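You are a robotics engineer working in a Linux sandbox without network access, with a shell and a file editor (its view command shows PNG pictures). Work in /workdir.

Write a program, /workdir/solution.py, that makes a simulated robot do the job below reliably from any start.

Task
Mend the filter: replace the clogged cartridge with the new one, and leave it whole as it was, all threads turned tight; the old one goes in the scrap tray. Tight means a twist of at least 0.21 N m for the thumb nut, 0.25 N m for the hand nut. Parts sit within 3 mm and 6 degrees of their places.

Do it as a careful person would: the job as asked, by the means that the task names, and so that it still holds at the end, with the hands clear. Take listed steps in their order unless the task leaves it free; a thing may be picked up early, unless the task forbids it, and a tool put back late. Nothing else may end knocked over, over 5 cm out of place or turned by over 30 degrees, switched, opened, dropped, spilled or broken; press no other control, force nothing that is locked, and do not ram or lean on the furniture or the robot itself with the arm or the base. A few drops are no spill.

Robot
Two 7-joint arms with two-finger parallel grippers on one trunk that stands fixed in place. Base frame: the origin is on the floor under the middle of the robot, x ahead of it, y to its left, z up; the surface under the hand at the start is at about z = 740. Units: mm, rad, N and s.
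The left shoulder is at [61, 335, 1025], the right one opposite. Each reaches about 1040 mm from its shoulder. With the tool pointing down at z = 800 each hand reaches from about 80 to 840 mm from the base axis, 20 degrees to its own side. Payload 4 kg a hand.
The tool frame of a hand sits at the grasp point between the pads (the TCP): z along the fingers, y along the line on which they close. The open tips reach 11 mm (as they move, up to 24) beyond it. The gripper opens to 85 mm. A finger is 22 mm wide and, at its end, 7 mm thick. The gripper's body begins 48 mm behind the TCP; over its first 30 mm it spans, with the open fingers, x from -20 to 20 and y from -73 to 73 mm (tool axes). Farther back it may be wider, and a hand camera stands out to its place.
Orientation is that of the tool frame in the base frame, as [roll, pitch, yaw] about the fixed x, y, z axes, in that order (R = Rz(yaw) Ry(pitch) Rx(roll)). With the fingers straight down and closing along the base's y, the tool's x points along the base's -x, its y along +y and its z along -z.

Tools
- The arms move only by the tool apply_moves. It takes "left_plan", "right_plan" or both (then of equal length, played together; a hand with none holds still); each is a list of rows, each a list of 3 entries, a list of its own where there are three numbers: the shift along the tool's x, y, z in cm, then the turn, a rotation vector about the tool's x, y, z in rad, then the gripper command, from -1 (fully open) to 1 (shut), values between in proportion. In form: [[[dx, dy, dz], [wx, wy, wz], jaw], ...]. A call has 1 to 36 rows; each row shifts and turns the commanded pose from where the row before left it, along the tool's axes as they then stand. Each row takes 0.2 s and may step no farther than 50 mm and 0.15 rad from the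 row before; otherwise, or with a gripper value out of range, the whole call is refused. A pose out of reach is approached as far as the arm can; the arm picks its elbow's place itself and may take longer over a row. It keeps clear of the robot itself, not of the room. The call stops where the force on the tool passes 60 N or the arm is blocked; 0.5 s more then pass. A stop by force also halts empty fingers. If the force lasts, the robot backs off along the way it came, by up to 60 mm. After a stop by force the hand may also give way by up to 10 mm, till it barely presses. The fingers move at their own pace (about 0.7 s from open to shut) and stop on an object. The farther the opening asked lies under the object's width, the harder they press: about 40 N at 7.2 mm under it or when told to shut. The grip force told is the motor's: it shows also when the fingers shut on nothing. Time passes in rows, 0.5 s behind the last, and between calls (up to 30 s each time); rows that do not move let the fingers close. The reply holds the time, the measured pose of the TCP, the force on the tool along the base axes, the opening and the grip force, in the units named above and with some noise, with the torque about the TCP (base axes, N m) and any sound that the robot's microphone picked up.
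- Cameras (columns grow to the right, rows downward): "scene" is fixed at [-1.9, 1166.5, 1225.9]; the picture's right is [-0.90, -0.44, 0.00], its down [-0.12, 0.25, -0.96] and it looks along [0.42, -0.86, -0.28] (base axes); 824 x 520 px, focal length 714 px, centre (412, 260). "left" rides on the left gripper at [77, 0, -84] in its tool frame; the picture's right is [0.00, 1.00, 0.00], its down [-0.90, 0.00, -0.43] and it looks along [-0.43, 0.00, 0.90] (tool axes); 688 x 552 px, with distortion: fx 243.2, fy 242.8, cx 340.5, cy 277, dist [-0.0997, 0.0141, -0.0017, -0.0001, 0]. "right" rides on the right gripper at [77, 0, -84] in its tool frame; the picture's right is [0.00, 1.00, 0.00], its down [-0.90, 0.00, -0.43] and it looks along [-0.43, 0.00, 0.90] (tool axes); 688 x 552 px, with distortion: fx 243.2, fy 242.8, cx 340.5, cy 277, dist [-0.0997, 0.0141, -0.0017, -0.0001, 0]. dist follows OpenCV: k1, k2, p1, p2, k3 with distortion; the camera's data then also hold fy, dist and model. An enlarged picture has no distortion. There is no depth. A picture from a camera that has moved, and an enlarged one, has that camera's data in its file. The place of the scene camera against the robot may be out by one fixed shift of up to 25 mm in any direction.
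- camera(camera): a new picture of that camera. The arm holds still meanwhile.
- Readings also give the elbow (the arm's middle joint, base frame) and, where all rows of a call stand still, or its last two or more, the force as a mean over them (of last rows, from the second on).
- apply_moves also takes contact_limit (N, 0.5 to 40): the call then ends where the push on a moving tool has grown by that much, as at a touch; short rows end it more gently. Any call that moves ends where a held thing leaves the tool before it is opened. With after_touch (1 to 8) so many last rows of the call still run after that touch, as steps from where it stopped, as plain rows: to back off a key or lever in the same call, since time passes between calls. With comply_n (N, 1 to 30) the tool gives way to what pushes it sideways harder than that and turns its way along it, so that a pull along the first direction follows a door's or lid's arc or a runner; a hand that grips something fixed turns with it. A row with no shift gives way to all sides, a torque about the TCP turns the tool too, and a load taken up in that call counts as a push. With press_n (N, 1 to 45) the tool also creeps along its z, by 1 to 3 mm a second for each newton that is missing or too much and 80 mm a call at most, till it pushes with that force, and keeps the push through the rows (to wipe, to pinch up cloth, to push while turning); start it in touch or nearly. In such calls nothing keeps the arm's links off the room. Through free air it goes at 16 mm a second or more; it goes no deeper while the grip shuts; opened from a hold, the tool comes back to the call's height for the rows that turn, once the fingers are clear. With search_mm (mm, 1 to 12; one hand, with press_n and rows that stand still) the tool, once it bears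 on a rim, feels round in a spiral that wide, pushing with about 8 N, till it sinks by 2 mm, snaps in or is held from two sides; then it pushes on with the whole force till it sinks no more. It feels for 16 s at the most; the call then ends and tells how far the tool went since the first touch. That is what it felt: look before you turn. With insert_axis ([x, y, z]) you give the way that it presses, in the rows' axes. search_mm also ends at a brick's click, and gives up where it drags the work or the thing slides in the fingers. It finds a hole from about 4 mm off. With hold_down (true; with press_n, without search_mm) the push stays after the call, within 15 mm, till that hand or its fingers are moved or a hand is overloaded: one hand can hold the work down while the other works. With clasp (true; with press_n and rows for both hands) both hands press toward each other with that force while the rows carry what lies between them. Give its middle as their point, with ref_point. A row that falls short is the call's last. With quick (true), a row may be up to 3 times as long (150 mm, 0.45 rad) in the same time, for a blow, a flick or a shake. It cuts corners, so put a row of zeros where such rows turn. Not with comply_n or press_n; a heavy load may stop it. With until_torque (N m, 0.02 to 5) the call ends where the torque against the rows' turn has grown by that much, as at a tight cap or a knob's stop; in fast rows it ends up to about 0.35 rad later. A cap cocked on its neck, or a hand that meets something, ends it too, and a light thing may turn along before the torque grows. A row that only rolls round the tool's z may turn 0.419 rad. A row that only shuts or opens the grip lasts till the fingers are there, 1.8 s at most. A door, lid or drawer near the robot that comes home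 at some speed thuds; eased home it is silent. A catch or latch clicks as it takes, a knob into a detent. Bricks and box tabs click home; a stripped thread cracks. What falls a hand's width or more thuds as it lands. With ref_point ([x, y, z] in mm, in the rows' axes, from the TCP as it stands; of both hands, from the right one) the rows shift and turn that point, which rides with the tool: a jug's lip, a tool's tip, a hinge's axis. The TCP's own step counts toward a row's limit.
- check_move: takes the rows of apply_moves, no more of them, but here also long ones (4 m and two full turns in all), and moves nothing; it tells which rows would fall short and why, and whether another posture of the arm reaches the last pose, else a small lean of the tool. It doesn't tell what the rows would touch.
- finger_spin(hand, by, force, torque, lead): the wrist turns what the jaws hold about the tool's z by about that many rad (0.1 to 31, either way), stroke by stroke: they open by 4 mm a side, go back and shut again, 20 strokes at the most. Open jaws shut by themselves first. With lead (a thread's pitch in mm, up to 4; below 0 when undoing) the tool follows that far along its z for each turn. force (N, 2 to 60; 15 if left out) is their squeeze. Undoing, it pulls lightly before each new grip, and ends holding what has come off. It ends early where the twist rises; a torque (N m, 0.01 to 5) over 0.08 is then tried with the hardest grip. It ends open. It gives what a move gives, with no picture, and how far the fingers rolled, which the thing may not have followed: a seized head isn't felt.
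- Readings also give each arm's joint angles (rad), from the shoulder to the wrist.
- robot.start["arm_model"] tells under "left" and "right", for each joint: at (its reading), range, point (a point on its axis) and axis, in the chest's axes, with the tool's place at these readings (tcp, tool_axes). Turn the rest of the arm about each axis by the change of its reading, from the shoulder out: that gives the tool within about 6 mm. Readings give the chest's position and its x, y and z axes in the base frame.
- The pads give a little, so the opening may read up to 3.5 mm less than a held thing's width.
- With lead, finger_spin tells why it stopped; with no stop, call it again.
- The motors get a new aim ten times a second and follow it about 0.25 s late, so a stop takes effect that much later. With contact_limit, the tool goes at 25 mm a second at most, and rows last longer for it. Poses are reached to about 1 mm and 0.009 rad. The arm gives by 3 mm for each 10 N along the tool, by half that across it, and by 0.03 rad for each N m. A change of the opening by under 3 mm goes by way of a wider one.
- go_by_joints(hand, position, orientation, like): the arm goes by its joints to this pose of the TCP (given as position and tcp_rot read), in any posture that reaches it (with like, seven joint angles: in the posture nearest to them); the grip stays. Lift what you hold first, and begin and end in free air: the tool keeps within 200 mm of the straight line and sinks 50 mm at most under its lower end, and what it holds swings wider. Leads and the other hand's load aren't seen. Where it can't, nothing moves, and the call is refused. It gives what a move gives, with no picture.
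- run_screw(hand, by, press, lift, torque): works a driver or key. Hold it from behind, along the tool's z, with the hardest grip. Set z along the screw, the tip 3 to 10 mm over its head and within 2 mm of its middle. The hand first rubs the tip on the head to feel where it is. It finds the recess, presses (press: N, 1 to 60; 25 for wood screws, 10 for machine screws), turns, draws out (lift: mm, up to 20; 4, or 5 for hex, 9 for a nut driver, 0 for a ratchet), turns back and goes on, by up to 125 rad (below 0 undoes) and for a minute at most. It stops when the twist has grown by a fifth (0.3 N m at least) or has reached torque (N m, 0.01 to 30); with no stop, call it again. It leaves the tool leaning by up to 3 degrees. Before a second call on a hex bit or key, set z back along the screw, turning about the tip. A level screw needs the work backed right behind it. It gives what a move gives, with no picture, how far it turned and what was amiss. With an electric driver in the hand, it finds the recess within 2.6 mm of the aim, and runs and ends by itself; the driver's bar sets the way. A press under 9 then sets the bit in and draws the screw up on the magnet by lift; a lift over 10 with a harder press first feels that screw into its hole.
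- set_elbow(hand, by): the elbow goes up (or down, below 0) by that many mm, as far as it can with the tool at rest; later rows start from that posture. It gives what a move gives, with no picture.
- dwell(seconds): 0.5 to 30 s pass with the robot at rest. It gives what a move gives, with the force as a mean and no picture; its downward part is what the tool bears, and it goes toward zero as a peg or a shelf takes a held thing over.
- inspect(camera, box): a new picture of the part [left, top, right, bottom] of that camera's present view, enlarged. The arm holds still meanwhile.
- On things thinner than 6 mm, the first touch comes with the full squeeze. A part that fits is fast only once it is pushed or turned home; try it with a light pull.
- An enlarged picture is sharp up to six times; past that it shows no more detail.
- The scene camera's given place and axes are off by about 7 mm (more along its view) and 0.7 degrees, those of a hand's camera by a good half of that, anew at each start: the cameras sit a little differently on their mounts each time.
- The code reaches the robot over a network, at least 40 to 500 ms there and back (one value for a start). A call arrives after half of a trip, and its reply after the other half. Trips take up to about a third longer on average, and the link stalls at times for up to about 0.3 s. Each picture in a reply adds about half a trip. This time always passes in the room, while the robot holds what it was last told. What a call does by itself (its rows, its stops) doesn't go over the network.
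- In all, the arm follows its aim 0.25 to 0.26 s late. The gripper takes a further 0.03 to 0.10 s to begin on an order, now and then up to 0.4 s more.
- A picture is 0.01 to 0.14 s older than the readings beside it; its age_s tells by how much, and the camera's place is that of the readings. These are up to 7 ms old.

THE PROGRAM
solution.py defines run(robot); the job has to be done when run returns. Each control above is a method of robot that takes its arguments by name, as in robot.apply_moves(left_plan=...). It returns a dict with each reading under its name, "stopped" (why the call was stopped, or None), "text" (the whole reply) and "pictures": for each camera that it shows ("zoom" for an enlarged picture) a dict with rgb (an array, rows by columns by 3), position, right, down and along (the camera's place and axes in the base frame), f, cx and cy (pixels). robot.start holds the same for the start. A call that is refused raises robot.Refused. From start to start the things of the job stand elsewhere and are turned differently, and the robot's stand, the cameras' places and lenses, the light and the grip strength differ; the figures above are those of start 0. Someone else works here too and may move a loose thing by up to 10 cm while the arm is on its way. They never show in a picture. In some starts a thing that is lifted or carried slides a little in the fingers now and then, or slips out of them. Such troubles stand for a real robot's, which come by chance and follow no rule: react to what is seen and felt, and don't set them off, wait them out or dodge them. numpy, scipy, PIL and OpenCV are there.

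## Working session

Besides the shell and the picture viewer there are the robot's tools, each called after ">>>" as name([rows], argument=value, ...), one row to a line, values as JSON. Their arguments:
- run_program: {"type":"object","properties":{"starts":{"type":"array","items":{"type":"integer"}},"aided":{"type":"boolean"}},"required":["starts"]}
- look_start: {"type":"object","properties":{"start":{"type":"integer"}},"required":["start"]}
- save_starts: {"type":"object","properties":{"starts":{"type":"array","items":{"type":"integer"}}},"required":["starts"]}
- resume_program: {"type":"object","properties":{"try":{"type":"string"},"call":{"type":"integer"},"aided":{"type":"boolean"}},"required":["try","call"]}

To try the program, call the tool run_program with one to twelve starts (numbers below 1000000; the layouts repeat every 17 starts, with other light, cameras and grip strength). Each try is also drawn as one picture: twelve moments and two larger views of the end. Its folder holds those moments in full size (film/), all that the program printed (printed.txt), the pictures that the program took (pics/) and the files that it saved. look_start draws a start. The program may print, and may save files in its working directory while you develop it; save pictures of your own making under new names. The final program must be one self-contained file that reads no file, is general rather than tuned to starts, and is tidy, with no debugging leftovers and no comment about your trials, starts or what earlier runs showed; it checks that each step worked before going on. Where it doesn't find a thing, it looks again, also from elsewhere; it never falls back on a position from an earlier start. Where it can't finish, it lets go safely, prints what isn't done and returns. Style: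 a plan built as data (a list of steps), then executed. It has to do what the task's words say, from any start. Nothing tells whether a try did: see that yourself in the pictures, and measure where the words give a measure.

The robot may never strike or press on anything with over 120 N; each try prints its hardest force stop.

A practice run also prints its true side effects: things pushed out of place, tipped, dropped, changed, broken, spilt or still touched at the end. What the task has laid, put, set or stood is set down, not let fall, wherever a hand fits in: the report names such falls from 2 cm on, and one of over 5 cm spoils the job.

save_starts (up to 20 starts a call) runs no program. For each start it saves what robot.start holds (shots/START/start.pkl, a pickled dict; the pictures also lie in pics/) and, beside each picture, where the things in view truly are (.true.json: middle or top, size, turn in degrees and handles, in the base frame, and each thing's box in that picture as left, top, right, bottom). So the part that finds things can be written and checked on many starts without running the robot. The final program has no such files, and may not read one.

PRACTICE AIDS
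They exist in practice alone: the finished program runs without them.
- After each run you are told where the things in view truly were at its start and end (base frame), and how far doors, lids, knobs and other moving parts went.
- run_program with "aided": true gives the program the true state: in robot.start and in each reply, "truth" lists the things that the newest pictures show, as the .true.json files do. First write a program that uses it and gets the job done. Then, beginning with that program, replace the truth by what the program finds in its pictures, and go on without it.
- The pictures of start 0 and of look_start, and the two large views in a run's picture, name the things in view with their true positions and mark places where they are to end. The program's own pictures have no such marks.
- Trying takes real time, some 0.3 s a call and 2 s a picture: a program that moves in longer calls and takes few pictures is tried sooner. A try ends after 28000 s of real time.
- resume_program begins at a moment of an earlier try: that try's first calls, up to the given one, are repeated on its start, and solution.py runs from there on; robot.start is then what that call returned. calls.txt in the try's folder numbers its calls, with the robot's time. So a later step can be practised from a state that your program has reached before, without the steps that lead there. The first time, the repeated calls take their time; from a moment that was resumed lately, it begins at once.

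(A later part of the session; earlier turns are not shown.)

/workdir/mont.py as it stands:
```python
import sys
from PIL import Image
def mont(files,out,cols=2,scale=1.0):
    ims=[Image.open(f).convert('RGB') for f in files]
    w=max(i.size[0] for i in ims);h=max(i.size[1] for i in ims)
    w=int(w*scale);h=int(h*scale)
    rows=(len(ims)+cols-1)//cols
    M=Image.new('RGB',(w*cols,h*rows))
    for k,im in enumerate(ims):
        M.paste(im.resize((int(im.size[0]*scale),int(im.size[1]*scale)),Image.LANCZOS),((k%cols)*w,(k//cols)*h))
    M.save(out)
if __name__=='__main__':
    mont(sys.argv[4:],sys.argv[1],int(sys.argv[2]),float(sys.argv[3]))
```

```bash
cd /workdir && sed -n 461,905p src/30_job.py
```

```text
    # ------------------------------------------------------------ the steps

    def survey(self):
        """Find the filter, the tray and the free table; measure the camera's mount."""
        views = [view for view, _ in self.first.values()]
        guesses = filter_places(views, views[0].bare | views[1].bare)
        side, other = ("right", "left") if guesses and guesses[0][1] < 0 else ("left", "right")
        hand = self.hand = self.hands[side]
        self.hands[other].stow()
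        hand.go(hand.reachable([*hand.aim[:2], HIGH + 75]))
        hand.unwind()
        middle = guesses[0] if guesses else np.array([450.0, 0.0])
        for x, y in ((-40, 430), (-200, 200), (0, 200), (0, -240), (0, 0)):
            views.append(self.look_down_on(middle + [x, y * hand.outward], HIGH + 50))
        self.bare = functools.reduce(np.logical_or, [view.bare for view in views])
        for guess in filter_places(views, self.bare):
            if self.measure_rod(guess):
                break
        else:
            raise Trouble("the filter is not to be seen")
        self.inlet = self.bar_yaw(self.look_down_on(self.axis), self.axis)
        self.facing = aligned(self.inlet, hand.easy_heading(self.axis))
        self.tray = tray_place(views)
        score = np.max([loose_places(view, NEW, self.bare)[0] for view in views], axis=0) * ~disc(self.axis, 110)
        self.places[NEW] = MAP[peak(score * (0.15 + ring_mean(islands(self.bare), 0, NEW.face / CELL)))]

    def lay_out(self):
        """Make sure of the new cartridge, and choose where the other parts are to stand meanwhile."""
        self.bare |= disc(self.find(NEW)[0].xy, 45.0)
        for part in (COVER, BAR, HAND_NUT, THUMB_NUT, WASHER):
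            self.choose_spot(part)
        NOTE("survey", self.axis, math.degrees(self.inlet), self.tray, self.places.values(), [(p.name, xy) for p, xy in self.spots.items()])

    def measure_rod(self, guess):
        """See the hand nut from several sides: that gives the rod's place and the camera's mount."""
        hand = self.hand
        foot = TABLE + HAND_NUT.seat
        top = foot + HAND_NUT.height
        self.look_down_on(guess)
        fit = self.sight(HAND_NUT, guess, foot, reach=25.0)
        if not fit:
            return False
        sightings = []
        for swing, behind, rise in ROD_STANDS:
            heading = hand.easy_heading(fit.xy) + swing
            hand.go(hand.reachable([*(fit.xy + behind * unit(heading)), top + rise]), heading, hold=2)
            view = self.look_closely(fit.xy, top, 42.0)
            seen = locate(view, HAND_NUT, fit.xy, top, reach=18.0)
            if seen:
                sightings.append((view, seen.points))
        if len(sightings) < 5:
            return False
        mount, axis, scatter = calibrate(sightings, top, HAND_NUT.face, fit.xy)
        NOTE("calibrated", mount.round(4), axis.round(2), round(scatter, 2), len(sightings))
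        if scatter < 0.4:
            self.mount, self.axis = mount, axis
        return scatter < 0.4

    def unscrew(self, part):
        if part not in self.fitted:
            return
        hand = self.hand
        down = self.clear_spot(part, hand.easy_heading(self.axis) + SWING)
        self.find_filter()
        easy = hand.easy_heading(self.axis)
        self.follow(part, self.grip(part, self.axis, self.foot(part), easy - SWING))
        for _ in range(12):
            self.stroke(part, easy + SWING)
            if self.raised[part] > part.travel - 0.5 * part.lead and not self.still_threaded():
                hand.set_jaw(0.0)
                self.draw_off(part)
                return self.put_down(part, down)
            self.raised[part] = min(self.raised[part], part.travel)
            self.wind_back(part, easy - SWING)
        self.let_go(part)
        raise Trouble(f"the {part.name} does not come off")

    def take_off(self, part):
        if part not in self.fitted:
            return
        down = self.clear_spot(part, self.seat(part)[1])
        self.find_filter()
        xy, heading = self.seat(part)
        self.follow(part, self.grip(part, xy, self.foot(part), heading if part is BAR else down))
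        self.draw_off(part)
        self.put_down(part, down)

    def scrap(self, part):
        if not self.scrapped:
            self.set_in_tray(part)
        view = self.find_tray()
        self.scrapped = tray_is_filled(view, *self.tray)
        if not self.scrapped:
            raise Lost(part, "is not in the tray")

    def set_in_tray(self, part):
        """Stand a part in the tray: in its middle, or nearer to the shoulder where the tray is far off."""
        hand = self.hand
        self.find_tray()
        middle, yaw = self.tray
        heading = hand.easy_heading(middle)
        sides = turn([0.0, 0.0, yaw])[:2, :2]
        heights = [TRAY_FLOOR + part.grip, TRAY_FLOOR + part.grip + 55]
        for inward in np.linspace(0, 60, 7):
            xy = middle + sides @ np.clip(inward * unit(heading) @ sides, [-36, -22], [36, 22])
            lean = self.lean_for(xy, heading, heights)
            if lean == 0:
                break
        if lean is None:
            raise Trouble("the scrap tray is out of reach")
        NOTE("tray", middle, xy, lean)
        if part in self.fitted:
            self.find_filter()
            self.grip(part, self.seat(part)[0], self.foot(part), self.seat(part)[1])
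            self.draw_off(part)
        else:
            self.pick_up(part, heading)
        heading = heading if lean else hand.heading
        over = [*(xy - 35 * math.sin(lean) * unit(heading)), heights[1]]
        self.carry(over, heading, lean, margin=9.0 + 50.0 * abs(lean))
        self.lower()
        if hand.pos[2] > heights[0] + 12.0:
            raise Trouble(f"the {part.name} met something over the tray's floor")
        self.places[part], self.scrapped = xy, True
        self.let_go(part, 50.0)

    def put_on(self, part):
        """Set a part on the filter. One that fell into its place is lifted and seated anew."""
        if part in (BAR, NEW):
            self.find_filter()
        xy, heading = self.seat(part)
        if part in self.fitted:
            self.grip(part, xy, self.foot(part), heading)
            self.draw_off(part)
        else:
            self.pick_up(part, heading)
        self.slide_on(part, heading if part in (BAR, NEW) else self.hand.heading)
        self.let_go(part)
        self.confirm(part)

    def screw_on(self, part):
        hand = self.hand
        easy = hand.easy_heading(self.axis)
        if part in self.fitted:
            self.grip(part, self.axis, self.foot(part), easy + SWING, squeeze=5.0)
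        else:
            self.pick_up(part, easy + 1.5)
            self.slide_on(part, hand.heading)
            hand.set_jaw(part.width - 5)
            hand.go(hand.aim, easy + SWING)
        hand.to_height(hand.aim[2] - 1.5)
        caught = False
        for count in range(14):
            if not self.stroke(part, easy - SWING, until_torque=0.12) and self.raised[part] < 1.5 * part.lead:
                break
            caught = caught or self.still_threaded()
            if not caught:
                self.raised[part] = part.travel
                if count == 3:
                    self.draw_off(part)
                    self.lost.add(part)
                    raise Trouble(f"the {part.name} does not catch its thread")
                hand.to_height(self.foot(part) + part.grip, step=3, contact_limit=5)
            self.raised[part] = max(self.raised[part], 0.0)
            self.wind_back(part, easy + SWING)
            if not caught:
                hand.to_height(hand.aim[2] - 1.5)
        self.raised[part] = 0.0
        self.wind_back(part, easy)
        tight = any(hand.tighten(part) for _ in range(3))
        self.let_go(part)
        self.confirm(part)
        if not tight:
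            raise Trouble(f"the {part.name} is not tight")

    def look_over(self):
        """See that the old cartridge is still in the tray and the hand nut on the filter."""
        self.scrap(OLD)
        self.find_filter()

    def stand_back(self):
        self.hover(self.axis + [-60.0, 260.0 * self.hand.outward])

    # ------------------------------------------------------------ when a step fails

    def rise(self):
        """Bring the empty hand up, with the elbow upright."""
        hand = self.hand
        hand.go(hand.reachable([*hand.aim[:2], max(hand.aim[2], HIGH)], hand.heading, hand.lean))
        hand.aim = hand.reachable(hand.aim)
        hand.unwind()

    def free_hand(self):
        """Let go of a part on the filter; stand any other on the table."""
        hand, part = self.hand, self.hand.load
        if part in self.fitted:
            self.let_go(part)
        elif part:
            self.lost.add(part)
            if part not in self.spots:
                self.choose_spot(part)
            self.put_down(part, hand.heading)
        else:
            hand.set_jaw(hand.width + 14)

    def track_down(self, part, near):
        """Search the table and the filter for a part. Gives its piece's middle and axes, and the way to its top."""
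        seat, seat_height = self.seat(part)[0], TABLE + part.seat + part.travel
        in_place = [np.array([*seat, seat_height + part.height - part.piece / 2])] if math.dist(near, seat) < 40 else []
        outside = self.axis + [0.0, 400.0 * self.hand.outward]
        rounds = ((near, 1.0, 0.55), (self.axis, 2.2, 0.5), (self.axis, -2.2, 0.45), (outside, 2.2, 0.45))
        views, tried, best = [], [], (0.0,)
        for middle, spread, enough in rounds:
            views += [self.look_down_on(xy, HIGH + 50) for xy in middle + spread * TRIANGLE]
            self.bare |= functools.reduce(np.logical_or, [view.bare for view in views])
            relief = self.known_relief()
            covered = newly_covered(views, relief, self.bare)
            guesses = in_place + fallen_places(views, part, relief, self.bare, near)
            for guess in [guess for guess in guesses if all(math.dist(guess, other) > 20 for other in tried)][:5]:
                tried.append(guess)
                on_seat = math.dist(guess[:2], seat) < 12
                floor = seat_height if on_seat else np.median(relief[disc(guess[:2], part.width / 2)])
                score, *pose = self.examine(part, guess, floor)
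                score += 0.15 * covered[disc(pose[0][:2], part.radius)].any()
                NOTE("   fitted", part.name, guess, floor, round(score, 2), pose[0], pose[2])
                best = max(best, (score, *pose), key=lambda fit: fit[0])
                if score > 0.72:
                    break
            if best[0] > enough:
                return best[1:]
        raise Trouble(f"the {part.name} is not to be seen")

    def examine(self, part, guess, floor):
        """Look closely at a place from three sides: how well the part fits there, its pose and the way to its top."""
        views = []
        for shift in TRIANGLE:
            self.hover(guess[:2] + shift, max(HIGH, guess[2] + 200))
            views.append(self.look_closely(guess[:2], guess[2], part.radius + part.height / 2 + 24))
        score, middle, axes = fit_pose(views, part, guess, floor)
        return score, middle, axes, top_end(views, part, middle, axes)

    def upside_down(self, part, middle):
        top = middle[2] + part.piece / 2
        self.hover(middle[:2], max(top + 150, HIGH - 80))
        return shows_mark(self.look_closely(middle[:2], top, part.face + 12), part, middle[:2], top)

    def all_round(self, xy):
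        return self.hand.easy_heading(xy) + np.linspace(-2.25, 2.25, 13)

    def holds(self, part, middle, axes, up):
        """The ways to hold a fallen part: the heading, the point between the jaws and the width there."""
        lengthwise = axes[:, 0] if part is BAR else up
        way = math.atan2(lengthwise[1], lengthwise[0])
        slack = max(np.abs(corners(part) @ axes.T @ lengthwise).max() - 15.0, 0.0)
        holds = [(heading, middle + slide * lengthwise, part.width)
                 for heading in (self.all_round(middle) if abs(lengthwise[2]) > 0.99 else (way, way + math.pi))
                 for slide in np.unique(np.linspace(-slack, slack, 5))]
        if abs(up[2]) < 0.2 and part not in (BAR, COVER):
            holds += [(way + side * math.pi / 2, middle + up * part.pip / 2, part.height + part.pip)
                      for side in (-1, 1)]
        holds = [(self.hand.within_range(middle, heading), point, width) for heading, point, width in holds]
        return [hold for hold in holds if abs(hold[0] - self.hand.easy_heading(middle)) < SWING]

    def plan_regrip(self, part, middle, axes, up):
        """How to take a fallen part and set it on its spot as near to upright as may be.

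        Gives the width to close on, the two poses of the hand and the way that the part's top will then point, or None.
        """
        hand, spot, relief = self.hand, self.spots[part], self.relief()
        reliefs = np.dstack([grown(relief, margin) for margin in (0.0, 3.0, 12.0)])
        piece = corners(part) @ axes.T

        def cost(skin, tcp, heading, lean, gap, swing=0.0):
            points = tcp + skin @ tool_axes(heading, lean).T
            touches, tight, near = (points[:, 2:] - map_values(reliefs, points[:, :2])).min(axis=0) < gap
            if touches or any(hand.stretch(tcp + [0, 0, rise], heading, lean) for rise in (0, 60)):
                return math.inf
            return lean ** 2 + 0.3 * abs(abs(heading - hand.easy_heading(tcp)) - swing) + 8 * tight + near

        options = []
        pad = [(across, 0.0, depth) for across in (-7.0, 0.0, 7.0) for depth in (6.0, 12.0, 16.0, 19.0)]
        for (heading, between, width), lean, point in itertools.product(
                self.holds(part, middle, axes, up), np.radians(range(-60, 50, 5)), pad):
            tool, skin = tool_axes(heading, lean), hand_skin(min(width + 10, 85.0))
            tcp = between - tool @ point
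            held = (middle - tcp) @ tool
            over_body = (skin - held) @ (up @ tool) + part.piece / 2
            if held[2] + (piece @ tool[:, 2]).min() < -24 or (part is COVER and over_body.min() < 1.0):
                continue
            grip = (tcp, heading, lean)
            grip_cost = cost(skin, *grip, 0.5) + np.abs(point).sum() / 20 + math.dist(between, middle) / 60
            grip_cost += sum(10.0 * np.exp(-math.dist(tcp, at) / 25 - 2 * math.hypot(heading - way, lean - tip))
                             for at, way, tip in self.balked)
            if grip_cost == math.inf:
                continue
            tilt = math.atan2(up[:2] @ unit(heading), up[2])
            pitches = (0.0,) if part is BAR else (0.0, math.pi / 2, -math.pi / 2)
            ends = [(lean + wrap(tilt - pitch), pitch, 5 * abs(pitch)) for pitch in pitches]
            for end_lean, pitch, price in ends if width == part.width else [(lean, None, 20.0)]:
                rest = part.height - part.piece / 2 if pitch == 0 else part.radius
                if -1.14 < end_lean < 0.88 and rest + ((skin - held) @ tool_axes(0.0, end_lean)[2]).min() > -2.0:
                    options.append((grip_cost + end_lean ** 2 + price, width, grip, skin, held, end_lean, rest, pitch))
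        for _, width, grip, skin, held, lean, rest, pitch in sorted(options, key=lambda option: option[0]):
            ends = [([*spot, TABLE + rest] - tool_axes(heading, lean) @ held, heading, lean)
                    for heading in self.all_round(spot)]
            costs = [cost(skin, *end, -2.5, abs(pitch or 0.0)) for end in ends]
            if min(costs) < math.inf:
                end = ends[np.argmin(costs)]
                return width, grip, end, tool_axes(*end[1:]) @ (up @ tool_axes(*grip[1:]))
        return None

    def regrip(self, part, width, grip, end):
        """Take a fallen part in one pose of the hand and set it down in another."""
        hand = self.hand
        hand.jaw = jaw_for(width + 10)
        self.balked.append(grip)
        self.travel(grip[0] + [0, 0, 60], *grip[1:])
        hand.settle(1.0)
        hand.to_height(grip[0][2] + 30, step=5, contact_limit=8)
        hand.settle()
        hand.to_height(grip[0][2], step=5, contact_limit=6)
        NOTE("   at part", hand.pos - grip[0], hand.stopped)
        if hand.aim[2] > grip[0][2] + 4.0:
            raise Trouble(f"the fingers met something over the {part.name}")
        hand.set_jaw(0.0, 2)
        NOTE("   shut", hand.width)
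        if abs(hand.width - width) > 4.0:
            raise Trouble(f"the fingers did not close on the {part.name}")
        if not hand.to_height(hand.aim[2] + 15, step=4, contact_limit=12):
            raise Trouble(f"the {part.name} is caught")
        self.balked.clear()
        hand.take(part)
        self.carry(end[0] + [0, 0, GAP], *end[1:], margin=45.0)
        self.yaws[part] += end[1] - grip[1]
        self.lower()
        NOTE("   set down", hand.pos - end[0])
        self.let_go(part)

    def retrieve(self, part):
        """Find a part that got away. Unless it fell where it belongs, stand it on a free place."""
        if part in self.fitted:
            self.fitted.remove(part)
        near, expected = self.places.pop(part, self.hand.aim[:2]), np.zeros(3)
        with contextlib.suppress(Trouble):
            self.find_filter()
        for _ in range(7):
            middle, axes, up = self.track_down(part, near)
            near, foot = middle[:2], middle[2] + part.piece / 2 - part.height
            self.yaws[part] = aligned(math.atan2(axes[1, 0], axes[0, 0]), self.yaws[part])
            standing = abs(up[2]) > 0.96 and foot > TABLE - 8
            if standing:
                up = np.array([0.0, 0.0, -1.0 if part.mark and self.upside_down(part, middle) else 1.0])
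            elif up @ expected < -0.7:
                up = -up
            NOTE("   found", part.name, middle, up)
            if standing and up[2] > 0:
                self.raised[part] = float(np.clip(foot - TABLE - part.seat, 0.0, part.travel))
                if (abs(foot - self.foot(part)) < 3.0 and np.linalg.norm(near - self.seat(part)[0]) < 4.0
                        and (part is not BAR or abs(axes[:2, 0] @ unit(self.inlet)) > 0.997)):
                    self.fitted.append(part)
                    break
                if abs(foot - TABLE) < 3.5 and self.relief()[disc(near, part.radius + 30)].max() <= TABLE:
                    self.places[part] = near
                    self.spots.pop(part, None)
                    break
            self.clear_spot(part, self.hand.heading)
            plan = self.plan_regrip(part, middle, axes, up)
            in_tray = self.tray and map_values(slab(*self.tray, TRAY_SIZE[:2]), near) and middle[2] < TRAY_FLOOR + 42
            if part is OLD and in_tray and (self.balked or not plan):
                self.places[part], self.scrapped = near, True
                break
            if not plan:
                raise Trouble(f"the hand cannot get at the {part.name}")
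            width, grip, end, expected = plan
            NOTE("   regrip", width, grip[0], np.degrees(grip[1:]), end[0], np.degrees(end[1:]), expected)
            self.regrip(part, width, grip, end)
            near = self.spots[part]
            self.rise()
        else:
            raise Trouble(f"the {part.name} could not be stood up")
        self.lost.remove(part)

    def recover(self):
        """After a step has failed: empty the hand, and see where things are."""
        self.free_hand()
        self.rise()
        for stray in list(self.lost):
            self.retrieve(stray)
        if self.axis is not None:
            self.find_filter()

    def give_up(self):
        """Set down what the hand holds, and bring it clear."""
        for action in (self.free_hand, self.free_hand, self.rise):
            try:
                action()
            except self.faults as trouble:
                print(f"leaving off: {trouble}")

    def attempt(self, action, part):
        """Do a step, picking up after what goes wrong. False where it could not be done."""
        for count in range(ATTEMPTS):
            NOTE("STEP", action, part and part.name)
            try:
                if count:
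                    self.recover()
                elif self.axis is not None:
                    self.rise()
                getattr(self, action)(*([part] if part else []))
                return True
            except self.faults as trouble:
                NOTE("TROUBLE", trouble)
                print(f"{action}: {trouble}")
                if isinstance(trouble, Lost):
                    self.lost.add(trouble.part)
        return False


PLAN = [
    ("survey", None),
    ("lay_out", None),
    ("unscrew", HAND_NUT),
    ("take_off", WASHER),
    ("take_off", COVER),
    ("unscrew", THUMB_NUT),
    ("take_off", BAR),
    ("scrap", OLD),
    ("put_on", NEW),
    ("put_on", BAR),
    ("screw_on", THUMB_NUT),
    ("put_on", COVER),
    ("put_on", WASHER),
    ("screw_on", HAND_NUT),
    ("look_over", None),
    ("stand_back", None),
]


def run(robot):
    job = Job(robot)
    for index, (action, part) in enumerate(PLAN):
        if not job.attempt(action, part):
            job.give_up()
            print("Not done:", "; ".join(f"{step} {thing.name}" if thing else step for step, thing in PLAN[index:]))
            return
```

>>> run_program(starts=[200,201,202,203,204,205,206,207,208,209,210,211])

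```text
start 200: the program ran to its end; ended at 1226 s after 635 calls; force stops 0; side effects: none; picture: runs/028_start200/film.png
truly, at the start (base frame, mm): filter head middle [498.0, 30.0, 827.0], turned -64.0 degrees; new cartridge middle [464.0, 273.0, 778.0], turned 20.0 degrees; carbon cartridge middle [514.0, -2.0, 804.0], turned -64.0 degrees; clamp bar middle [498.0, 30.0, 841.0], turned -64.0 degrees; filter cover middle [498.0, 30.0, 829.0], turned -64.0 degrees; sealing washer middle [498.0, 30.0, 898.0], turned -64.0 degrees; thumb nut middle [498.0, 30.0, 854.0], turned -64.0 degrees; hand nut middle [498.0, 30.0, 913.0], turned -64.0 degrees; clogged cartridge middle [482.0, 62.0, 804.0], turned -64.0 degrees; scrap top [511.0, -230.0, 744.0], turned -108.0 degrees; scrap tray middle [511.0, -230.0, 757.0], turned -108.0 degrees
truly, at the end (base frame, mm): filter head middle [499.0, 30.0, 827.0], turned -64.0 degrees; new cartridge middle [483.0, 62.0, 804.0], turned 23.0 degrees; carbon cartridge middle [515.0, -2.0, 804.0], turned -64.0 degrees; clamp bar middle [499.0, 30.0, 841.0], turned -64.0 degrees; filter cover middle [499.0, 30.0, 829.0], turned -63.0 degrees; hand nut middle [499.0, 30.0, 913.0], turned 29.0 degrees; clogged cartridge middle [497.0, -208.0, 782.0], turned -72.0 degrees; scrap top [511.0, -230.0, 744.0], turned -108.0 degrees

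start 201: the program ran to its end; ended at 1212 s after 645 calls; force stops 0; side effects: none; picture: runs/028_start201/film.png
truly, at the start (base frame, mm): filter head middle [327.0, 65.0, 827.0], turned -72.0 degrees; new cartridge middle [479.0, 147.0, 778.0], turned 117.0 degrees; carbon cartridge middle [338.0, 30.0, 804.0], turned -72.0 degrees; clamp bar middle [327.0, 65.0, 841.0], turned -72.0 degrees; filter cover middle [327.0, 65.0, 829.0], turned -72.0 degrees; sealing washer middle [327.0, 65.0, 898.0], turned -72.0 degrees; thumb nut middle [327.0, 65.0, 854.0], turned -72.0 degrees; hand nut middle [327.0, 65.0, 913.0], turned -72.0 degrees; clogged cartridge middle [315.0, 99.0, 804.0], turned -72.0 degrees; scrap top [378.0, -186.0, 744.0], turned -83.0 degrees; filter leaflet middle [638.0, 269.0, 873.0], turned -90.0 degrees; scrap tray middle [378.0, -186.0, 757.0], turned -83.0 degrees
truly, at the end (base frame, mm): filter head middle [327.0, 65.0, 827.0], turned -72.0 degrees; new cartridge middle [315.0, 99.0, 804.0], turned 125.0 degrees; carbon cartridge middle [338.0, 31.0, 804.0], turned -72.0 degrees; clamp bar middle [326.0, 64.0, 841.0], turned -72.0 degrees; filter cover middle [327.0, 64.0, 829.0], turned -72.0 degrees; hand nut middle [327.0, 65.0, 913.0], turned 39.0 degrees; clogged cartridge middle [380.0, -188.0, 782.0], turned -72.0 degrees; scrap top [378.0, -186.0, 744.0], turned -83.0 degrees

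start 202: the program ran to its end; ended at 1434 s after 693 calls; force stops 0; side effects: none; picture: runs/028_start202/film.png
truly, at the start (base frame, mm): filter head middle [411.0, 28.0, 827.0], turned -62.0 degrees; new cartridge middle [469.0, 201.0, 778.0], turned -81.0 degrees; carbon cartridge middle [428.0, -3.0, 804.0], turned -62.0 degrees; clamp bar middle [411.0, 28.0, 841.0], turned -62.0 degrees; filter cover middle [411.0, 28.0, 829.0], turned -62.0 degrees; sealing washer middle [411.0, 28.0, 898.0], turned -62.0 degrees; thumb nut middle [411.0, 28.0, 854.0], turned -62.0 degrees; hand nut middle [411.0, 28.0, 913.0], turned -62.0 degrees; clogged cartridge middle [394.0, 60.0, 804.0], turned -62.0 degrees; scrap top [606.0, -224.0, 744.0], turned -88.0 degrees; scrap tray middle [606.0, -224.0, 757.0], turned -88.0 degrees; filter leaflet middle [695.0, 293.0, 873.0], turned -94.0 degrees
truly, at the end (base frame, mm): filter head middle [411.0, 28.0, 827.0], turned -62.0 degrees; new cartridge middle [394.0, 60.0, 804.0], turned -153.0 degrees; carbon cartridge middle [428.0, -3.0, 804.0], turned -62.0 degrees; clamp bar middle [411.0, 28.0, 841.0], turned -61.0 degrees; filter cover middle [410.0, 29.0, 829.0], turned -62.0 degrees; sealing washer middle [410.0, 28.0, 898.0], turned -60.0 degrees; thumb nut middle [411.0, 28.0, 854.0], turned 88.0 degrees; hand nut middle [411.0, 28.0, 913.0], turned 57.0 degrees; clogged cartridge middle [592.0, -199.0, 782.0], turned -46.0 degrees; scrap top [606.0, -224.0, 744.0], turned -88.0 degrees
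put_on: the fingers did not close on the filter cover

start 203: the program ran to its end; ended at 1224 s after 643 calls; force stops 0; side effects: none; picture: runs/028_start203/film.png
truly, at the start (base frame, mm): filter head middle [424.0, 146.0, 827.0], turned -103.0 degrees; new cartridge middle [382.0, 417.0, 778.0], turned 54.0 degrees; carbon cartridge middle [416.0, 111.0, 804.0], turned -103.0 degrees; clamp bar middle [424.0, 146.0, 841.0], turned -103.0 degrees; filter cover middle [424.0, 146.0, 829.0], turned -103.0 degrees; sealing washer middle [424.0, 146.0, 898.0], turned -103.0 degrees; thumb nut middle [424.0, 146.0, 854.0], turned -103.0 degrees; hand nut middle [424.0, 146.0, 913.0], turned -103.0 degrees; clogged cartridge middle [432.0, 181.0, 804.0], turned -103.0 degrees; scrap top [358.0, -100.0, 744.0], turned -59.0 degrees; scrap tray middle [358.0, -100.0, 757.0], turned -59.0 degrees; filter leaflet middle [676.0, 549.0, 873.0], turned -107.0 degrees
truly, at the end (base frame, mm): filter head middle [424.0, 146.0, 827.0], turned -103.0 degrees; new cartridge middle [432.0, 182.0, 804.0], turned 38.0 degrees; carbon cartridge middle [416.0, 111.0, 804.0], turned -103.0 degrees; clamp bar middle [425.0, 146.0, 841.0], turned -103.0 degrees; filter cover middle [424.0, 147.0, 829.0], turned -103.0 degrees; sealing washer middle [424.0, 147.0, 898.0], turned -102.0 degrees; thumb nut middle [424.0, 146.0, 854.0], turned -45.0 degrees; hand nut middle [424.0, 146.0, 913.0], turned 1.0 degrees; clogged cartridge middle [359.0, -101.0, 782.0], turned -103.0 degrees; scrap top [358.0, -100.0, 744.0], turned -59.0 degrees
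screw_on: the thumb nut is not where it was

start 204: the program ran to its end; ended at 1156 s after 610 calls; force stops 0; side effects: none; picture: runs/028_start204/film.png
truly, at the start (base frame, mm): filter head middle [454.0, 168.0, 827.0], turned -106.0 degrees; new cartridge middle [441.0, 406.0, 778.0], turned 110.0 degrees; carbon cartridge middle [444.0, 133.0, 804.0], turned -106.0 degrees; clamp bar middle [454.0, 168.0, 841.0], turned -106.0 degrees; filter cover middle [454.0, 168.0, 829.0], turned -106.0 degrees; sealing washer middle [454.0, 168.0, 898.0], turned -106.0 degrees; thumb nut middle [454.0, 168.0, 854.0], turned -106.0 degrees; hand nut middle [454.0, 168.0, 913.0], turned -106.0 degrees; clogged cartridge middle [464.0, 202.0, 804.0], turned -106.0 degrees; scrap top [508.0, -101.0, 744.0], turned -82.0 degrees; scrap tray middle [508.0, -101.0, 757.0], turned -82.0 degrees; filter leaflet middle [750.0, 246.0, 873.0], turned -95.0 degrees
truly, at the end (base frame, mm): filter head middle [454.0, 168.0, 827.0], turned -106.0 degrees; new cartridge middle [464.0, 203.0, 804.0], turned 79.0 degrees; carbon cartridge middle [444.0, 133.0, 804.0], turned -106.0 degrees; clamp bar middle [455.0, 168.0, 841.0], turned -106.0 degrees; filter cover middle [454.0, 168.0, 829.0], turned -107.0 degrees; sealing washer middle [454.0, 168.0, 898.0], turned -107.0 degrees; thumb nut middle [454.0, 168.0, 854.0], turned 5.0 degrees; hand nut middle [454.0, 168.0, 913.0], turned -10.0 degrees; clogged cartridge middle [512.0, -102.0, 782.0], turned -106.0 degrees; scrap top [508.0, -101.0, 744.0], turned -82.0 degrees

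start 205: the program ran to its end; ended at 1398 s after 801 calls; force stops 0; side effects: none; picture: runs/028_start205/film.png
truly, at the start (base frame, mm): filter head middle [411.0, 195.0, 827.0], turned -40.0 degrees; new cartridge middle [466.0, 420.0, 778.0], turned 25.0 degrees; carbon cartridge middle [439.0, 172.0, 804.0], turned -40.0 degrees; clamp bar middle [411.0, 195.0, 841.0], turned -40.0 degrees; filter cover middle [411.0, 195.0, 829.0], turned -40.0 degrees; sealing washer middle [411.0, 195.0, 898.0], turned -40.0 degrees; thumb nut middle [411.0, 195.0, 854.0], turned -40.0 degrees; hand nut middle [411.0, 195.0, 913.0], turned -40.0 degrees; clogged cartridge middle [384.0, 218.0, 804.0], turned -40.0 degrees; scrap top [431.0, -91.0, 744.0], turned -88.0 degrees; scrap tray middle [431.0, -91.0, 757.0], turned -88.0 degrees; filter leaflet middle [714.0, 438.0, 873.0], turned -91.0 degrees
truly, at the end (base frame, mm): filter head middle [411.0, 195.0, 827.0], turned -40.0 degrees; new cartridge middle [384.0, 219.0, 804.0], turned 17.0 degrees; carbon cartridge middle [439.0, 172.0, 804.0], turned -39.0 degrees; clamp bar middle [412.0, 195.0, 841.0], turned -39.0 degrees; filter cover middle [412.0, 195.0, 829.0], turned -41.0 degrees; sealing washer middle [412.0, 195.0, 898.0], turned -35.0 degrees; thumb nut middle [411.0, 195.0, 854.0], turned 59.0 degrees; hand nut middle [411.0, 195.0, 913.0], turned 76.0 degrees; clogged cartridge middle [435.0, -91.0, 782.0], turned -47.0 degrees; scrap top [431.0, -91.0, 744.0], turned -88.0 degrees
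put_on: the clamp bar has slid in the fingers
put_on: the clamp bar has slid in the fingers
put_on: the sealing washer has slid in the fingers

start 206: the program ran to its end; ended at 1204 s after 633 calls; force stops 0; side effects: none; picture: runs/028_start206/film.png
truly, at the start (base frame, mm): filter head middle [609.0, 56.0, 827.0], turned -82.0 degrees; new cartridge middle [426.0, 284.0, 778.0], turned 105.0 degrees; carbon cartridge middle [614.0, 20.0, 804.0], turned -82.0 degrees; clamp bar middle [609.0, 56.0, 841.0], turned -82.0 degrees; filter cover middle [609.0, 56.0, 829.0], turned -82.0 degrees; sealing washer middle [609.0, 56.0, 898.0], turned -82.0 degrees; thumb nut middle [609.0, 56.0, 854.0], turned -82.0 degrees; hand nut middle [609.0, 56.0, 913.0], turned -82.0 degrees; clogged cartridge middle [604.0, 91.0, 804.0], turned -82.0 degrees; scrap top [533.0, -257.0, 744.0], turned -104.0 degrees; scrap tray middle [533.0, -257.0, 757.0], turned -104.0 degrees; filter leaflet middle [775.0, 415.0, 873.0], turned -79.0 degrees
truly, at the end (base frame, mm): filter head middle [610.0, 55.0, 827.0], turned -82.0 degrees; new cartridge middle [605.0, 91.0, 804.0], turned 88.0 degrees; carbon cartridge middle [615.0, 20.0, 804.0], turned -82.0 degrees; clamp bar middle [610.0, 55.0, 841.0], turned -82.0 degrees; filter cover middle [610.0, 56.0, 829.0], turned -82.0 degrees; sealing washer middle [610.0, 55.0, 898.0], turned -83.0 degrees; thumb nut middle [610.0, 55.0, 854.0], turned -31.0 degrees; hand nut middle [610.0, 55.0, 913.0], turned 19.0 degrees; clogged cartridge middle [526.0, -220.0, 782.0], turned -51.0 degrees; scrap top [533.0, -257.0, 744.0], turned -104.0 degrees; filter leaflet middle [775.0, 415.0, 873.0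], turned -79.0 degrees

start 207: the program ran to its end; ended at 1370 s after 667 calls; force stops 0; side effects: none; picture: runs/028_start207/film.png
truly, at the start (base frame, mm): filter head middle [392.0, 188.0, 827.0], turned -100.0 degrees; new cartridge middle [290.0, 35.0, 778.0], turned -161.0 degrees; carbon cartridge middle [386.0, 153.0, 804.0], turned -100.0 degrees; clamp bar middle [392.0, 188.0, 841.0], turned -100.0 degrees; filter cover middle [392.0, 188.0, 829.0], turned -100.0 degrees; sealing washer middle [392.0, 188.0, 898.0], turned -100.0 degrees; thumb nut middle [392.0, 188.0, 854.0], turned -100.0 degrees; hand nut middle [392.0, 188.0, 913.0], turned -100.0 degrees; clogged cartridge middle [398.0, 223.0, 804.0], turned -100.0 degrees; scrap top [327.0, -161.0, 744.0], turned -103.0 degrees; scrap tray middle [327.0, -161.0, 757.0], turned -103.0 degrees; filter leaflet middle [689.0, 433.0, 873.0], turned -90.0 degrees
truly, at the end (base frame, mm): filter head middle [392.0, 188.0, 827.0], turned -100.0 degrees; new cartridge middle [398.0, 223.0, 804.0], turned 154.0 degrees; carbon cartridge middle [386.0, 153.0, 804.0], turned -99.0 degrees; clamp bar middle [392.0, 188.0, 841.0], turned -99.0 degrees; filter cover middle [392.0, 188.0, 829.0], turned -99.0 degrees; sealing washer middle [392.0, 187.0, 898.0], turned -101.0 degrees; thumb nut middle [392.0, 188.0, 854.0], turned -54.0 degrees; hand nut middle [392.0, 188.0, 913.0], turned 2.0 degrees; clogged cartridge middle [329.0, -161.0, 782.0], turned -100.0 degrees; scrap top [327.0, -161.0, 744.0], turned -103.0 degrees

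start 208: the program ran to its end; ended at 1492 s after 895 calls; force stops 0; side effects: none; picture: runs/028_start208/film.png
truly, at the start (base frame, mm): filter head middle [355.0, 171.0, 827.0], turned -55.0 degrees; new cartridge middle [232.0, 365.0, 778.0], turned 11.0 degrees; carbon cartridge middle [375.0, 142.0, 804.0], turned -55.0 degrees; clamp bar middle [355.0, 171.0, 841.0], turned -55.0 degrees; filter cover middle [355.0, 171.0, 829.0], turned -55.0 degrees; sealing washer middle [355.0, 171.0, 898.0], turned -55.0 degrees; thumb nut middle [355.0, 171.0, 854.0], turned -55.0 degrees; hand nut middle [355.0, 171.0, 913.0], turned -55.0 degrees; clogged cartridge middle [334.0, 201.0, 804.0], turned -55.0 degrees; scrap top [395.0, -134.0, 744.0], turned -100.0 degrees; filter leaflet middle [683.0, 290.0, 873.0], turned -78.0 degrees; scrap tray middle [395.0, -134.0, 757.0], turned -100.0 degrees
truly, at the end (base frame, mm): filter head middle [355.0, 171.0, 827.0], turned -55.0 degrees; new cartridge middle [334.0, 201.0, 804.0], turned 102.0 degrees; carbon cartridge middle [375.0, 142.0, 804.0], turned -55.0 degrees; clamp bar middle [355.0, 172.0, 841.0], turned -55.0 degrees; filter cover middle [354.0, 171.0, 829.0], turned -56.0 degrees; hand nut middle [355.0, 171.0, 913.0], turned 41.0 degrees; clogged cartridge middle [397.0, -136.0, 782.0], turned -55.0 degrees; scrap top [395.0, -134.0, 744.0], turned -100.0 degrees
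take_off: the sealing washer slipped out of the fingers
take_off: the fingers did not close on the sealing washer
take_off: the clamp bar slipped out of the fingers
screw_on: the thumb nut slipped out of the fingers

start 209: the program ran to its end; ended at 1408 s after 754 calls; force stops 0; side effects: none; picture: runs/028_start209/film.png
truly, at the start (base frame, mm): filter head middle [587.0, 100.0, 827.0], turned -113.0 degrees; new cartridge middle [538.0, 294.0, 778.0], turned 116.0 degrees; carbon cartridge middle [572.0, 67.0, 804.0], turned -113.0 degrees; clamp bar middle [587.0, 100.0, 841.0], turned -113.0 degrees; filter cover middle [587.0, 100.0, 829.0], turned -113.0 degrees; sealing washer middle [587.0, 100.0, 898.0], turned -113.0 degrees; thumb nut middle [587.0, 100.0, 854.0], turned -113.0 degrees; hand nut middle [587.0, 100.0, 913.0], turned -113.0 degrees; clogged cartridge middle [601.0, 133.0, 804.0], turned -113.0 degrees; scrap top [538.0, -248.0, 744.0], turned -55.0 degrees; scrap tray middle [538.0, -248.0, 757.0], turned -55.0 degrees; filter leaflet middle [875.0, 428.0, 873.0], turned -83.0 degrees
truly, at the end (base frame, mm): filter head middle [587.0, 100.0, 827.0], turned -113.0 degrees; new cartridge middle [601.0, 133.0, 804.0], turned 174.0 degrees; carbon cartridge middle [573.0, 67.0, 804.0], turned -113.0 degrees; clamp bar middle [586.0, 99.0, 841.0], turned -113.0 degrees; filter cover middle [586.0, 100.0, 829.0], turned -116.0 degrees; sealing washer middle [587.0, 99.0, 898.0], turned -78.0 degrees; thumb nut middle [587.0, 100.0, 854.0], turned -13.0 degrees; hand nut middle [587.0, 100.0, 913.0], turned -118.0 degrees; clogged cartridge middle [519.0, -226.0, 782.0], turned 131.0 degrees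; scrap top [538.0, -248.0, 744.0], turned -55.0 degrees
put_on: the sealing washer slipped out of the fingers

start 210: the program ran to its end; ended at 1259 s after 656 calls; force stops 0; side effects: none; picture: runs/028_start210/film.png
truly, at the start (base frame, mm): filter head middle [406.0, 129.0, 827.0], turned -52.0 degrees; new cartridge middle [298.0, 338.0, 778.0], turned -105.0 degrees; carbon cartridge middle [428.0, 101.0, 804.0], turned -52.0 degrees; clamp bar middle [406.0, 129.0, 841.0], turned -52.0 degrees; filter cover middle [406.0, 129.0, 829.0], turned -52.0 degrees; sealing washer middle [406.0, 129.0, 898.0], turned -52.0 degrees; thumb nut middle [406.0, 129.0, 854.0], turned -52.0 degrees; hand nut middle [406.0, 129.0, 913.0], turned -52.0 degrees; clogged cartridge middle [383.0, 158.0, 804.0], turned -52.0 degrees; scrap top [374.0, -139.0, 744.0], turned -75.0 degrees; scrap tray middle [374.0, -139.0, 757.0], turned -75.0 degrees; filter leaflet middle [728.0, 446.0, 873.0], turned -92.0 degrees
truly, at the end (base frame, mm): filter head middle [406.0, 129.0, 827.0], turned -52.0 degrees; new cartridge middle [384.0, 157.0, 804.0], turned -58.0 degrees; carbon cartridge middle [429.0, 101.0, 804.0], turned -52.0 degrees; clamp bar middle [406.0, 129.0, 841.0], turned -51.0 degrees; filter cover middle [406.0, 130.0, 829.0], turned -52.0 degrees; sealing washer middle [406.0, 128.0, 898.0], turned -54.0 degrees; thumb nut middle [406.0, 129.0, 854.0], turned 71.0 degrees; hand nut middle [406.0, 129.0, 913.0], turned 59.0 degrees; clogged cartridge middle [375.0, -141.0, 782.0], turned -52.0 degrees; scrap top [374.0, -139.0, 744.0], turned -75.0 degrees

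start 211: the program ran to its end; ended at 1452 s after 668 calls; force stops 0; side effects: none; picture: runs/028_start211/film.png
truly, at the start (base frame, mm): filter head middle [489.0, 239.0, 827.0], turned -87.0 degrees; new cartridge middle [275.0, 337.0, 778.0], turned -170.0 degrees; carbon cartridge middle [490.0, 203.0, 804.0], turned -87.0 degrees; clamp bar middle [489.0, 239.0, 841.0], turned -87.0 degrees; filter cover middle [489.0, 239.0, 829.0], turned -87.0 degrees; sealing washer middle [489.0, 239.0, 898.0], turned -87.0 degrees; thumb nut middle [489.0, 239.0, 854.0], turned -87.0 degrees; hand nut middle [489.0, 239.0, 913.0], turned -87.0 degrees; clogged cartridge middle [487.0, 275.0, 804.0], turned -87.0 degrees; scrap top [385.0, -52.0, 744.0], turned -100.0 degrees; scrap tray middle [385.0, -52.0, 757.0], turned -100.0 degrees; filter leaflet middle [628.0, 614.0, 873.0], turned -77.0 degrees
truly, at the end (base frame, mm): filter head middle [489.0, 239.0, 827.0], turned -87.0 degrees; new cartridge middle [487.0, 275.0, 804.0], turned 173.0 degrees; carbon cartridge middle [491.0, 203.0, 804.0], turned -87.0 degrees; clamp bar middle [488.0, 239.0, 841.0], turned -87.0 degrees; filter cover middle [488.0, 240.0, 829.0], turned -87.0 degrees; sealing washer middle [489.0, 239.0, 898.0], turned -88.0 degrees; thumb nut middle [489.0, 239.0, 854.0], turned -41.0 degrees; hand nut middle [489.0, 239.0, 913.0], turned -54.0 degrees; clogged cartridge middle [387.0, -52.0, 782.0], turned -87.0 degrees; scrap top [385.0, -52.0, 744.0], turned -100.0 degrees; filter leaflet middle [628.0, 614.0, 873.0], turned -77.0 degrees
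put_on: the fingers met something over the clamp bar
```

View /workdir/runs/028_start208/film.png

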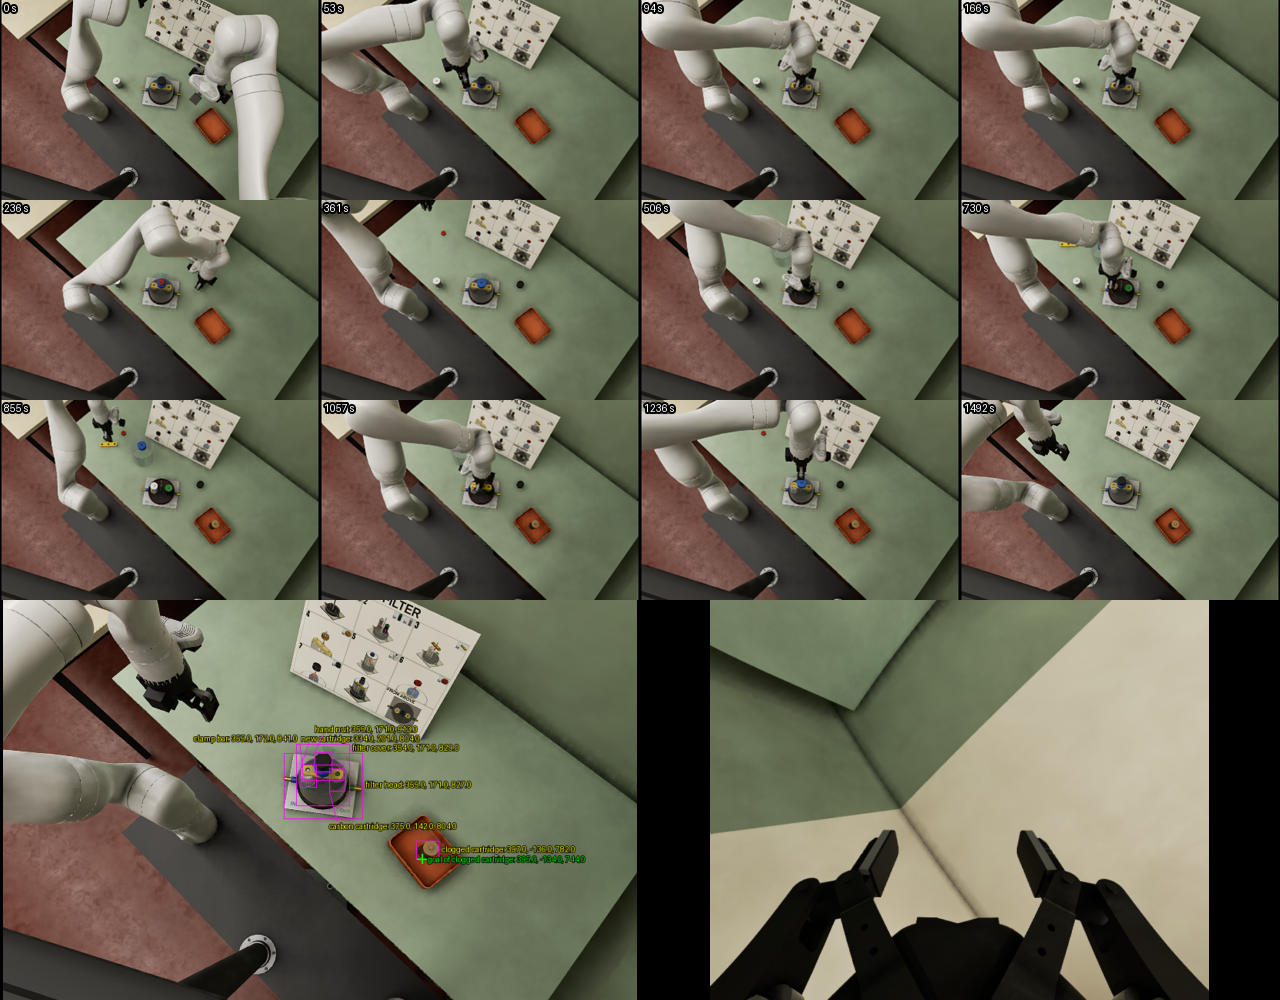

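```bash
cd /workdir && ls runs/028_start208 && ls runs/028_start208/pics | wc -l && ls runs/028_start208/film && cat show.py && grep -n "finger_spin" runs/028_start2{00,01,08}/calls.txt | cut -c1-260; df -h . | tail -1
```

```text
calls.txt
film
film.png
pics
printed.txt
solution.py
318
00_0s.png
01_53s.png
02_94s.png
03_166s.png
04_236s.png
05_361s.png
06_506s.png
07_730s.png
08_855s.png
09_1057s.png
10_1236s.png
11_1492s.png
import sys;sys.path.insert(0,'dev')
from v0 import *
from mont import mont
import os
if os.path.exists('/tmp/m.png'): os.remove('/tmp/m.png')
fs=[]
for a in sys.argv[3:]:
    run,ns=a.split(':');R=recs(run)
    fs+=[R[int(n)]['file'] for n in ns.split(',')]
mont(fs,'/tmp/m.png',int(sys.argv[1]),float(sys.argv[2]))
runs/028_start200/calls.txt:480:480 927.0 s finger_spin
runs/028_start200/calls.txt:619:619 1206.4 s finger_spin
runs/028_start201/calls.txt:480:480 900.8 s finger_spin
runs/028_start201/calls.txt:629:629 1194.0 s finger_spin
runs/028_start208/calls.txt:728:728 1191.4 s finger_spin
runs/028_start208/calls.txt:879:879 1472.4 s finger_spin
/dev/vda        252G  5.8G   76G   8% /
```

```bash
cd /workdir && for s in 200 201 208; do echo == $s; awk '{print $1,$2,$4}' runs/028_start$s/calls.txt | grep -v apply_moves | tail -52 | tr '\n' ';'; echo; done; ls runs/028_start200/pics | tail -70 | tr '\n' ' '
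```

```text
== 200
291 585.5 inspect;319 619.5 camera;321 622.3 go_by_joints;324 627.2 camera;325 627.4 inspect;328 632.2 camera;329 632.5 inspect;332 636.7 inspect;350 656.5 inspect;358 666.0 inspect;360 670.2 go_by_joints;363 672.7 camera;364 672.9 inspect;365 673.1 inspect;368 677.4 camera;369 677.9 inspect;372 683.2 inspect;385 699.2 inspect;394 712.3 inspect;396 715.9 go_by_joints;399 721.4 camera;403 726.8 camera;404 727.0 inspect;407 729.8 camera;410 734.3 inspect;430 756.9 inspect;480 927.0 finger_spin;483 929.8 inspect;485 933.3 go_by_joints;488 937.1 camera;489 937.4 inspect;492 942.5 inspect;509 962.2 inspect;516 972.5 inspect;518 977.5 go_by_joints;521 982.0 camera;522 982.3 inspect;525 987.3 inspect;542 1007.4 inspect;550 1017.1 inspect;552 1020.1 go_by_joints;555 1023.2 camera;556 1023.5 inspect;559 1028.5 inspect;572 1043.0 inspect;619 1206.4 finger_spin;622 1209.2 inspect;624 1213.6 go_by_joints;627 1216.7 camera;630 1220.1 camera;631 1220.4 inspect;633 1222.9 go_by_joints;
== 201
296 582.2 inspect;297 582.4 inspect;300 585.7 inspect;324 615.0 camera;326 619.1 go_by_joints;329 622.3 camera;330 622.5 inspect;333 625.4 camera;334 625.6 inspect;337 629.7 inspect;353 646.5 inspect;358 653.0 inspect;360 656.9 go_by_joints;363 659.2 camera;364 659.3 inspect;365 659.5 inspect;368 663.5 camera;369 663.9 inspect;372 669.0 inspect;395 692.7 inspect;400 701.4 inspect;402 704.7 go_by_joints;405 707.3 camera;406 707.5 inspect;409 711.9 inspect;429 732.7 inspect;480 900.8 finger_spin;483 903.4 inspect;485 906.7 go_by_joints;488 909.9 camera;489 910.1 inspect;492 913.6 inspect;509 932.0 inspect;519 944.8 inspect;521 947.3 go_by_joints;524 951.9 camera;525 952.1 inspect;528 958.4 inspect;543 975.9 inspect;553 996.2 inspect;555 1000.6 go_by_joints;558 1004.9 camera;559 1005.1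 inspect;562 1009.8 inspect;576 1027.8 inspect;629 1194.0 finger_spin;632 1196.6 inspect;634 1200.4 go_by_joints;637 1203.2 camera;640 1206.6 camera;641 1206.8 inspect;643 1209.0 go_by_joints;
== 208
565 888.9 inspect;568 892.2 inspect;578 906.1 go_by_joints;581 909.6 camera;582 909.8 inspect;586 914.4 camera;589 917.0 camera;592 920.1 camera;595 924.1 inspect;598 926.5 inspect;601 929.5 inspect;604 933.6 camera;627 969.1 go_by_joints;631 972.2 camera;634 974.8 camera;637 977.8 camera;640 981.5 inspect;643 984.0 inspect;646 987.2 inspect;649 993.2 inspect;653 999.1 camera;654 999.3 inspect;657 1002.9 camera;658 1003.0 inspect;661 1006.3 inspect;682 1027.7 inspect;728 1191.4 finger_spin;731 1193.9 inspect;733 1198.1 go_by_joints;736 1201.2 camera;737 1201.4 inspect;740 1205.0 inspect;756 1221.8 inspect;767 1235.2 inspect;769 1238.3 go_by_joints;772 1243.6 camera;773 1243.7 inspect;776 1249.2 inspect;797 1270.6 inspect;803 1282.8 inspect;805 1286.7 go_by_joints;808 1289.3 camera;809 1289.5 inspect;812 1295.1 inspect;832 1315.1 inspect;879 1472.4 finger_spin;882 1474.9 inspect;884 1477.8 go_by_joints;887 1482.5 camera;890 1486.1 camera;891 1486.2 inspect;893 1488.3 go_by_joints;
395_zoom.json 395_zoom.png 403_zoom.json 403_zoom.png 408_left.json 408_left.png 410_zoom.json 410_zoom.png 411_zoom.json 411_zoom.png 414_left.json 414_left.png 415_zoom.json 415_zoom.png 418_zoom.json 418_zoom.png 431_zoom.json 431_zoom.png 441_zoom.json 441_zoom.png 446_left.json 446_left.png 450_left.json 450_left.png 451_zoom.json 451_zoom.png 454_left.json 454_left.png 457_zoom.json 457_zoom.png 478_zoom.json 478_zoom.png 534_zoom.json 534_zoom.png 540_left.json 540_left.png 541_zoom.json 541_zoom.png 544_zoom.json 544_zoom.png 561_zoom.json 561_zoom.png 568_zoom.json 568_zoom.png 574_left.json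 574_left.png 575_zoom.json 575_zoom.png 578_zoom.json 578_zoom.png 595_zoom.json 595_zoom.png 603_zoom.json 603_zoom.png 608_left.json 608_left.png 609_zoom.json 609_zoom.png 612_zoom.json 612_zoom.png 626_zoom.json 626_zoom.png 678_zoom.json 678_zoom.png 684_left.json 684_left.png 687_left.json 687_left.png 688_zoom.json 688_zoom.png 
```

```bash
cd /workdir && cat mont.py; cat > /tmp/chk.py <<'E'
import sys,glob,os
sys.path.insert(0,'/workdir')
from mont import mont
fs=[]
for s in sys.argv[1:]:
    d=f'/workdir/runs/{s}'
    calls=[l.split() for l in open(d+'/calls.txt') if l[0].isdigit()]
    shots=[c for c in calls if c[3] in('camera','inspect')]
    pics=[p for p in sorted(glob.glob(d+'/pics/*.png'),key=lambda p:int(os.path.basename(p).split('_')[0])) if not os.path.basename(p).startswith('000')]
    print(s,len(shots),len(pics))
    spins=[int(c[0]) for c in calls if c[3]=='finger_spin']
    idx=lambda n:next(i for i,c in enumerate(shots) if int(c[0])>n)
    a=idx(spins[0]);b=idx(spins[-1])
    off=len(pics)-len(shots)
    for i in (a,b-5,b,len(shots)-2): fs.append(pics[i+off])
mont(fs,'/tmp/m.png',4,0.5)
E
python3 /tmp/chk.py 028_start200 028_start201 028_start208
```

```text
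import sys
from PIL import Image
def mont(files,out,cols=2,scale=1.0):
    ims=[Image.open(f).convert('RGB') for f in files]
    w=max(i.size[0] for i in ims);h=max(i.size[1] for i in ims)
    w=int(w*scale);h=int(h*scale)
    rows=(len(ims)+cols-1)//cols
    M=Image.new('RGB',(w*cols,h*rows))
    for k,im in enumerate(ims):
        M.paste(im.resize((int(im.size[0]*scale),int(im.size[1]*scale)),Image.LANCZOS),((k%cols)*w,(k//cols)*h))
    M.save(out)
if __name__=='__main__':
    mont(sys.argv[4:],sys.argv[1],int(sys.argv[2]),float(sys.argv[3]))
028_start200 87 87
028_start201 85 85
028_start208 156 156
```

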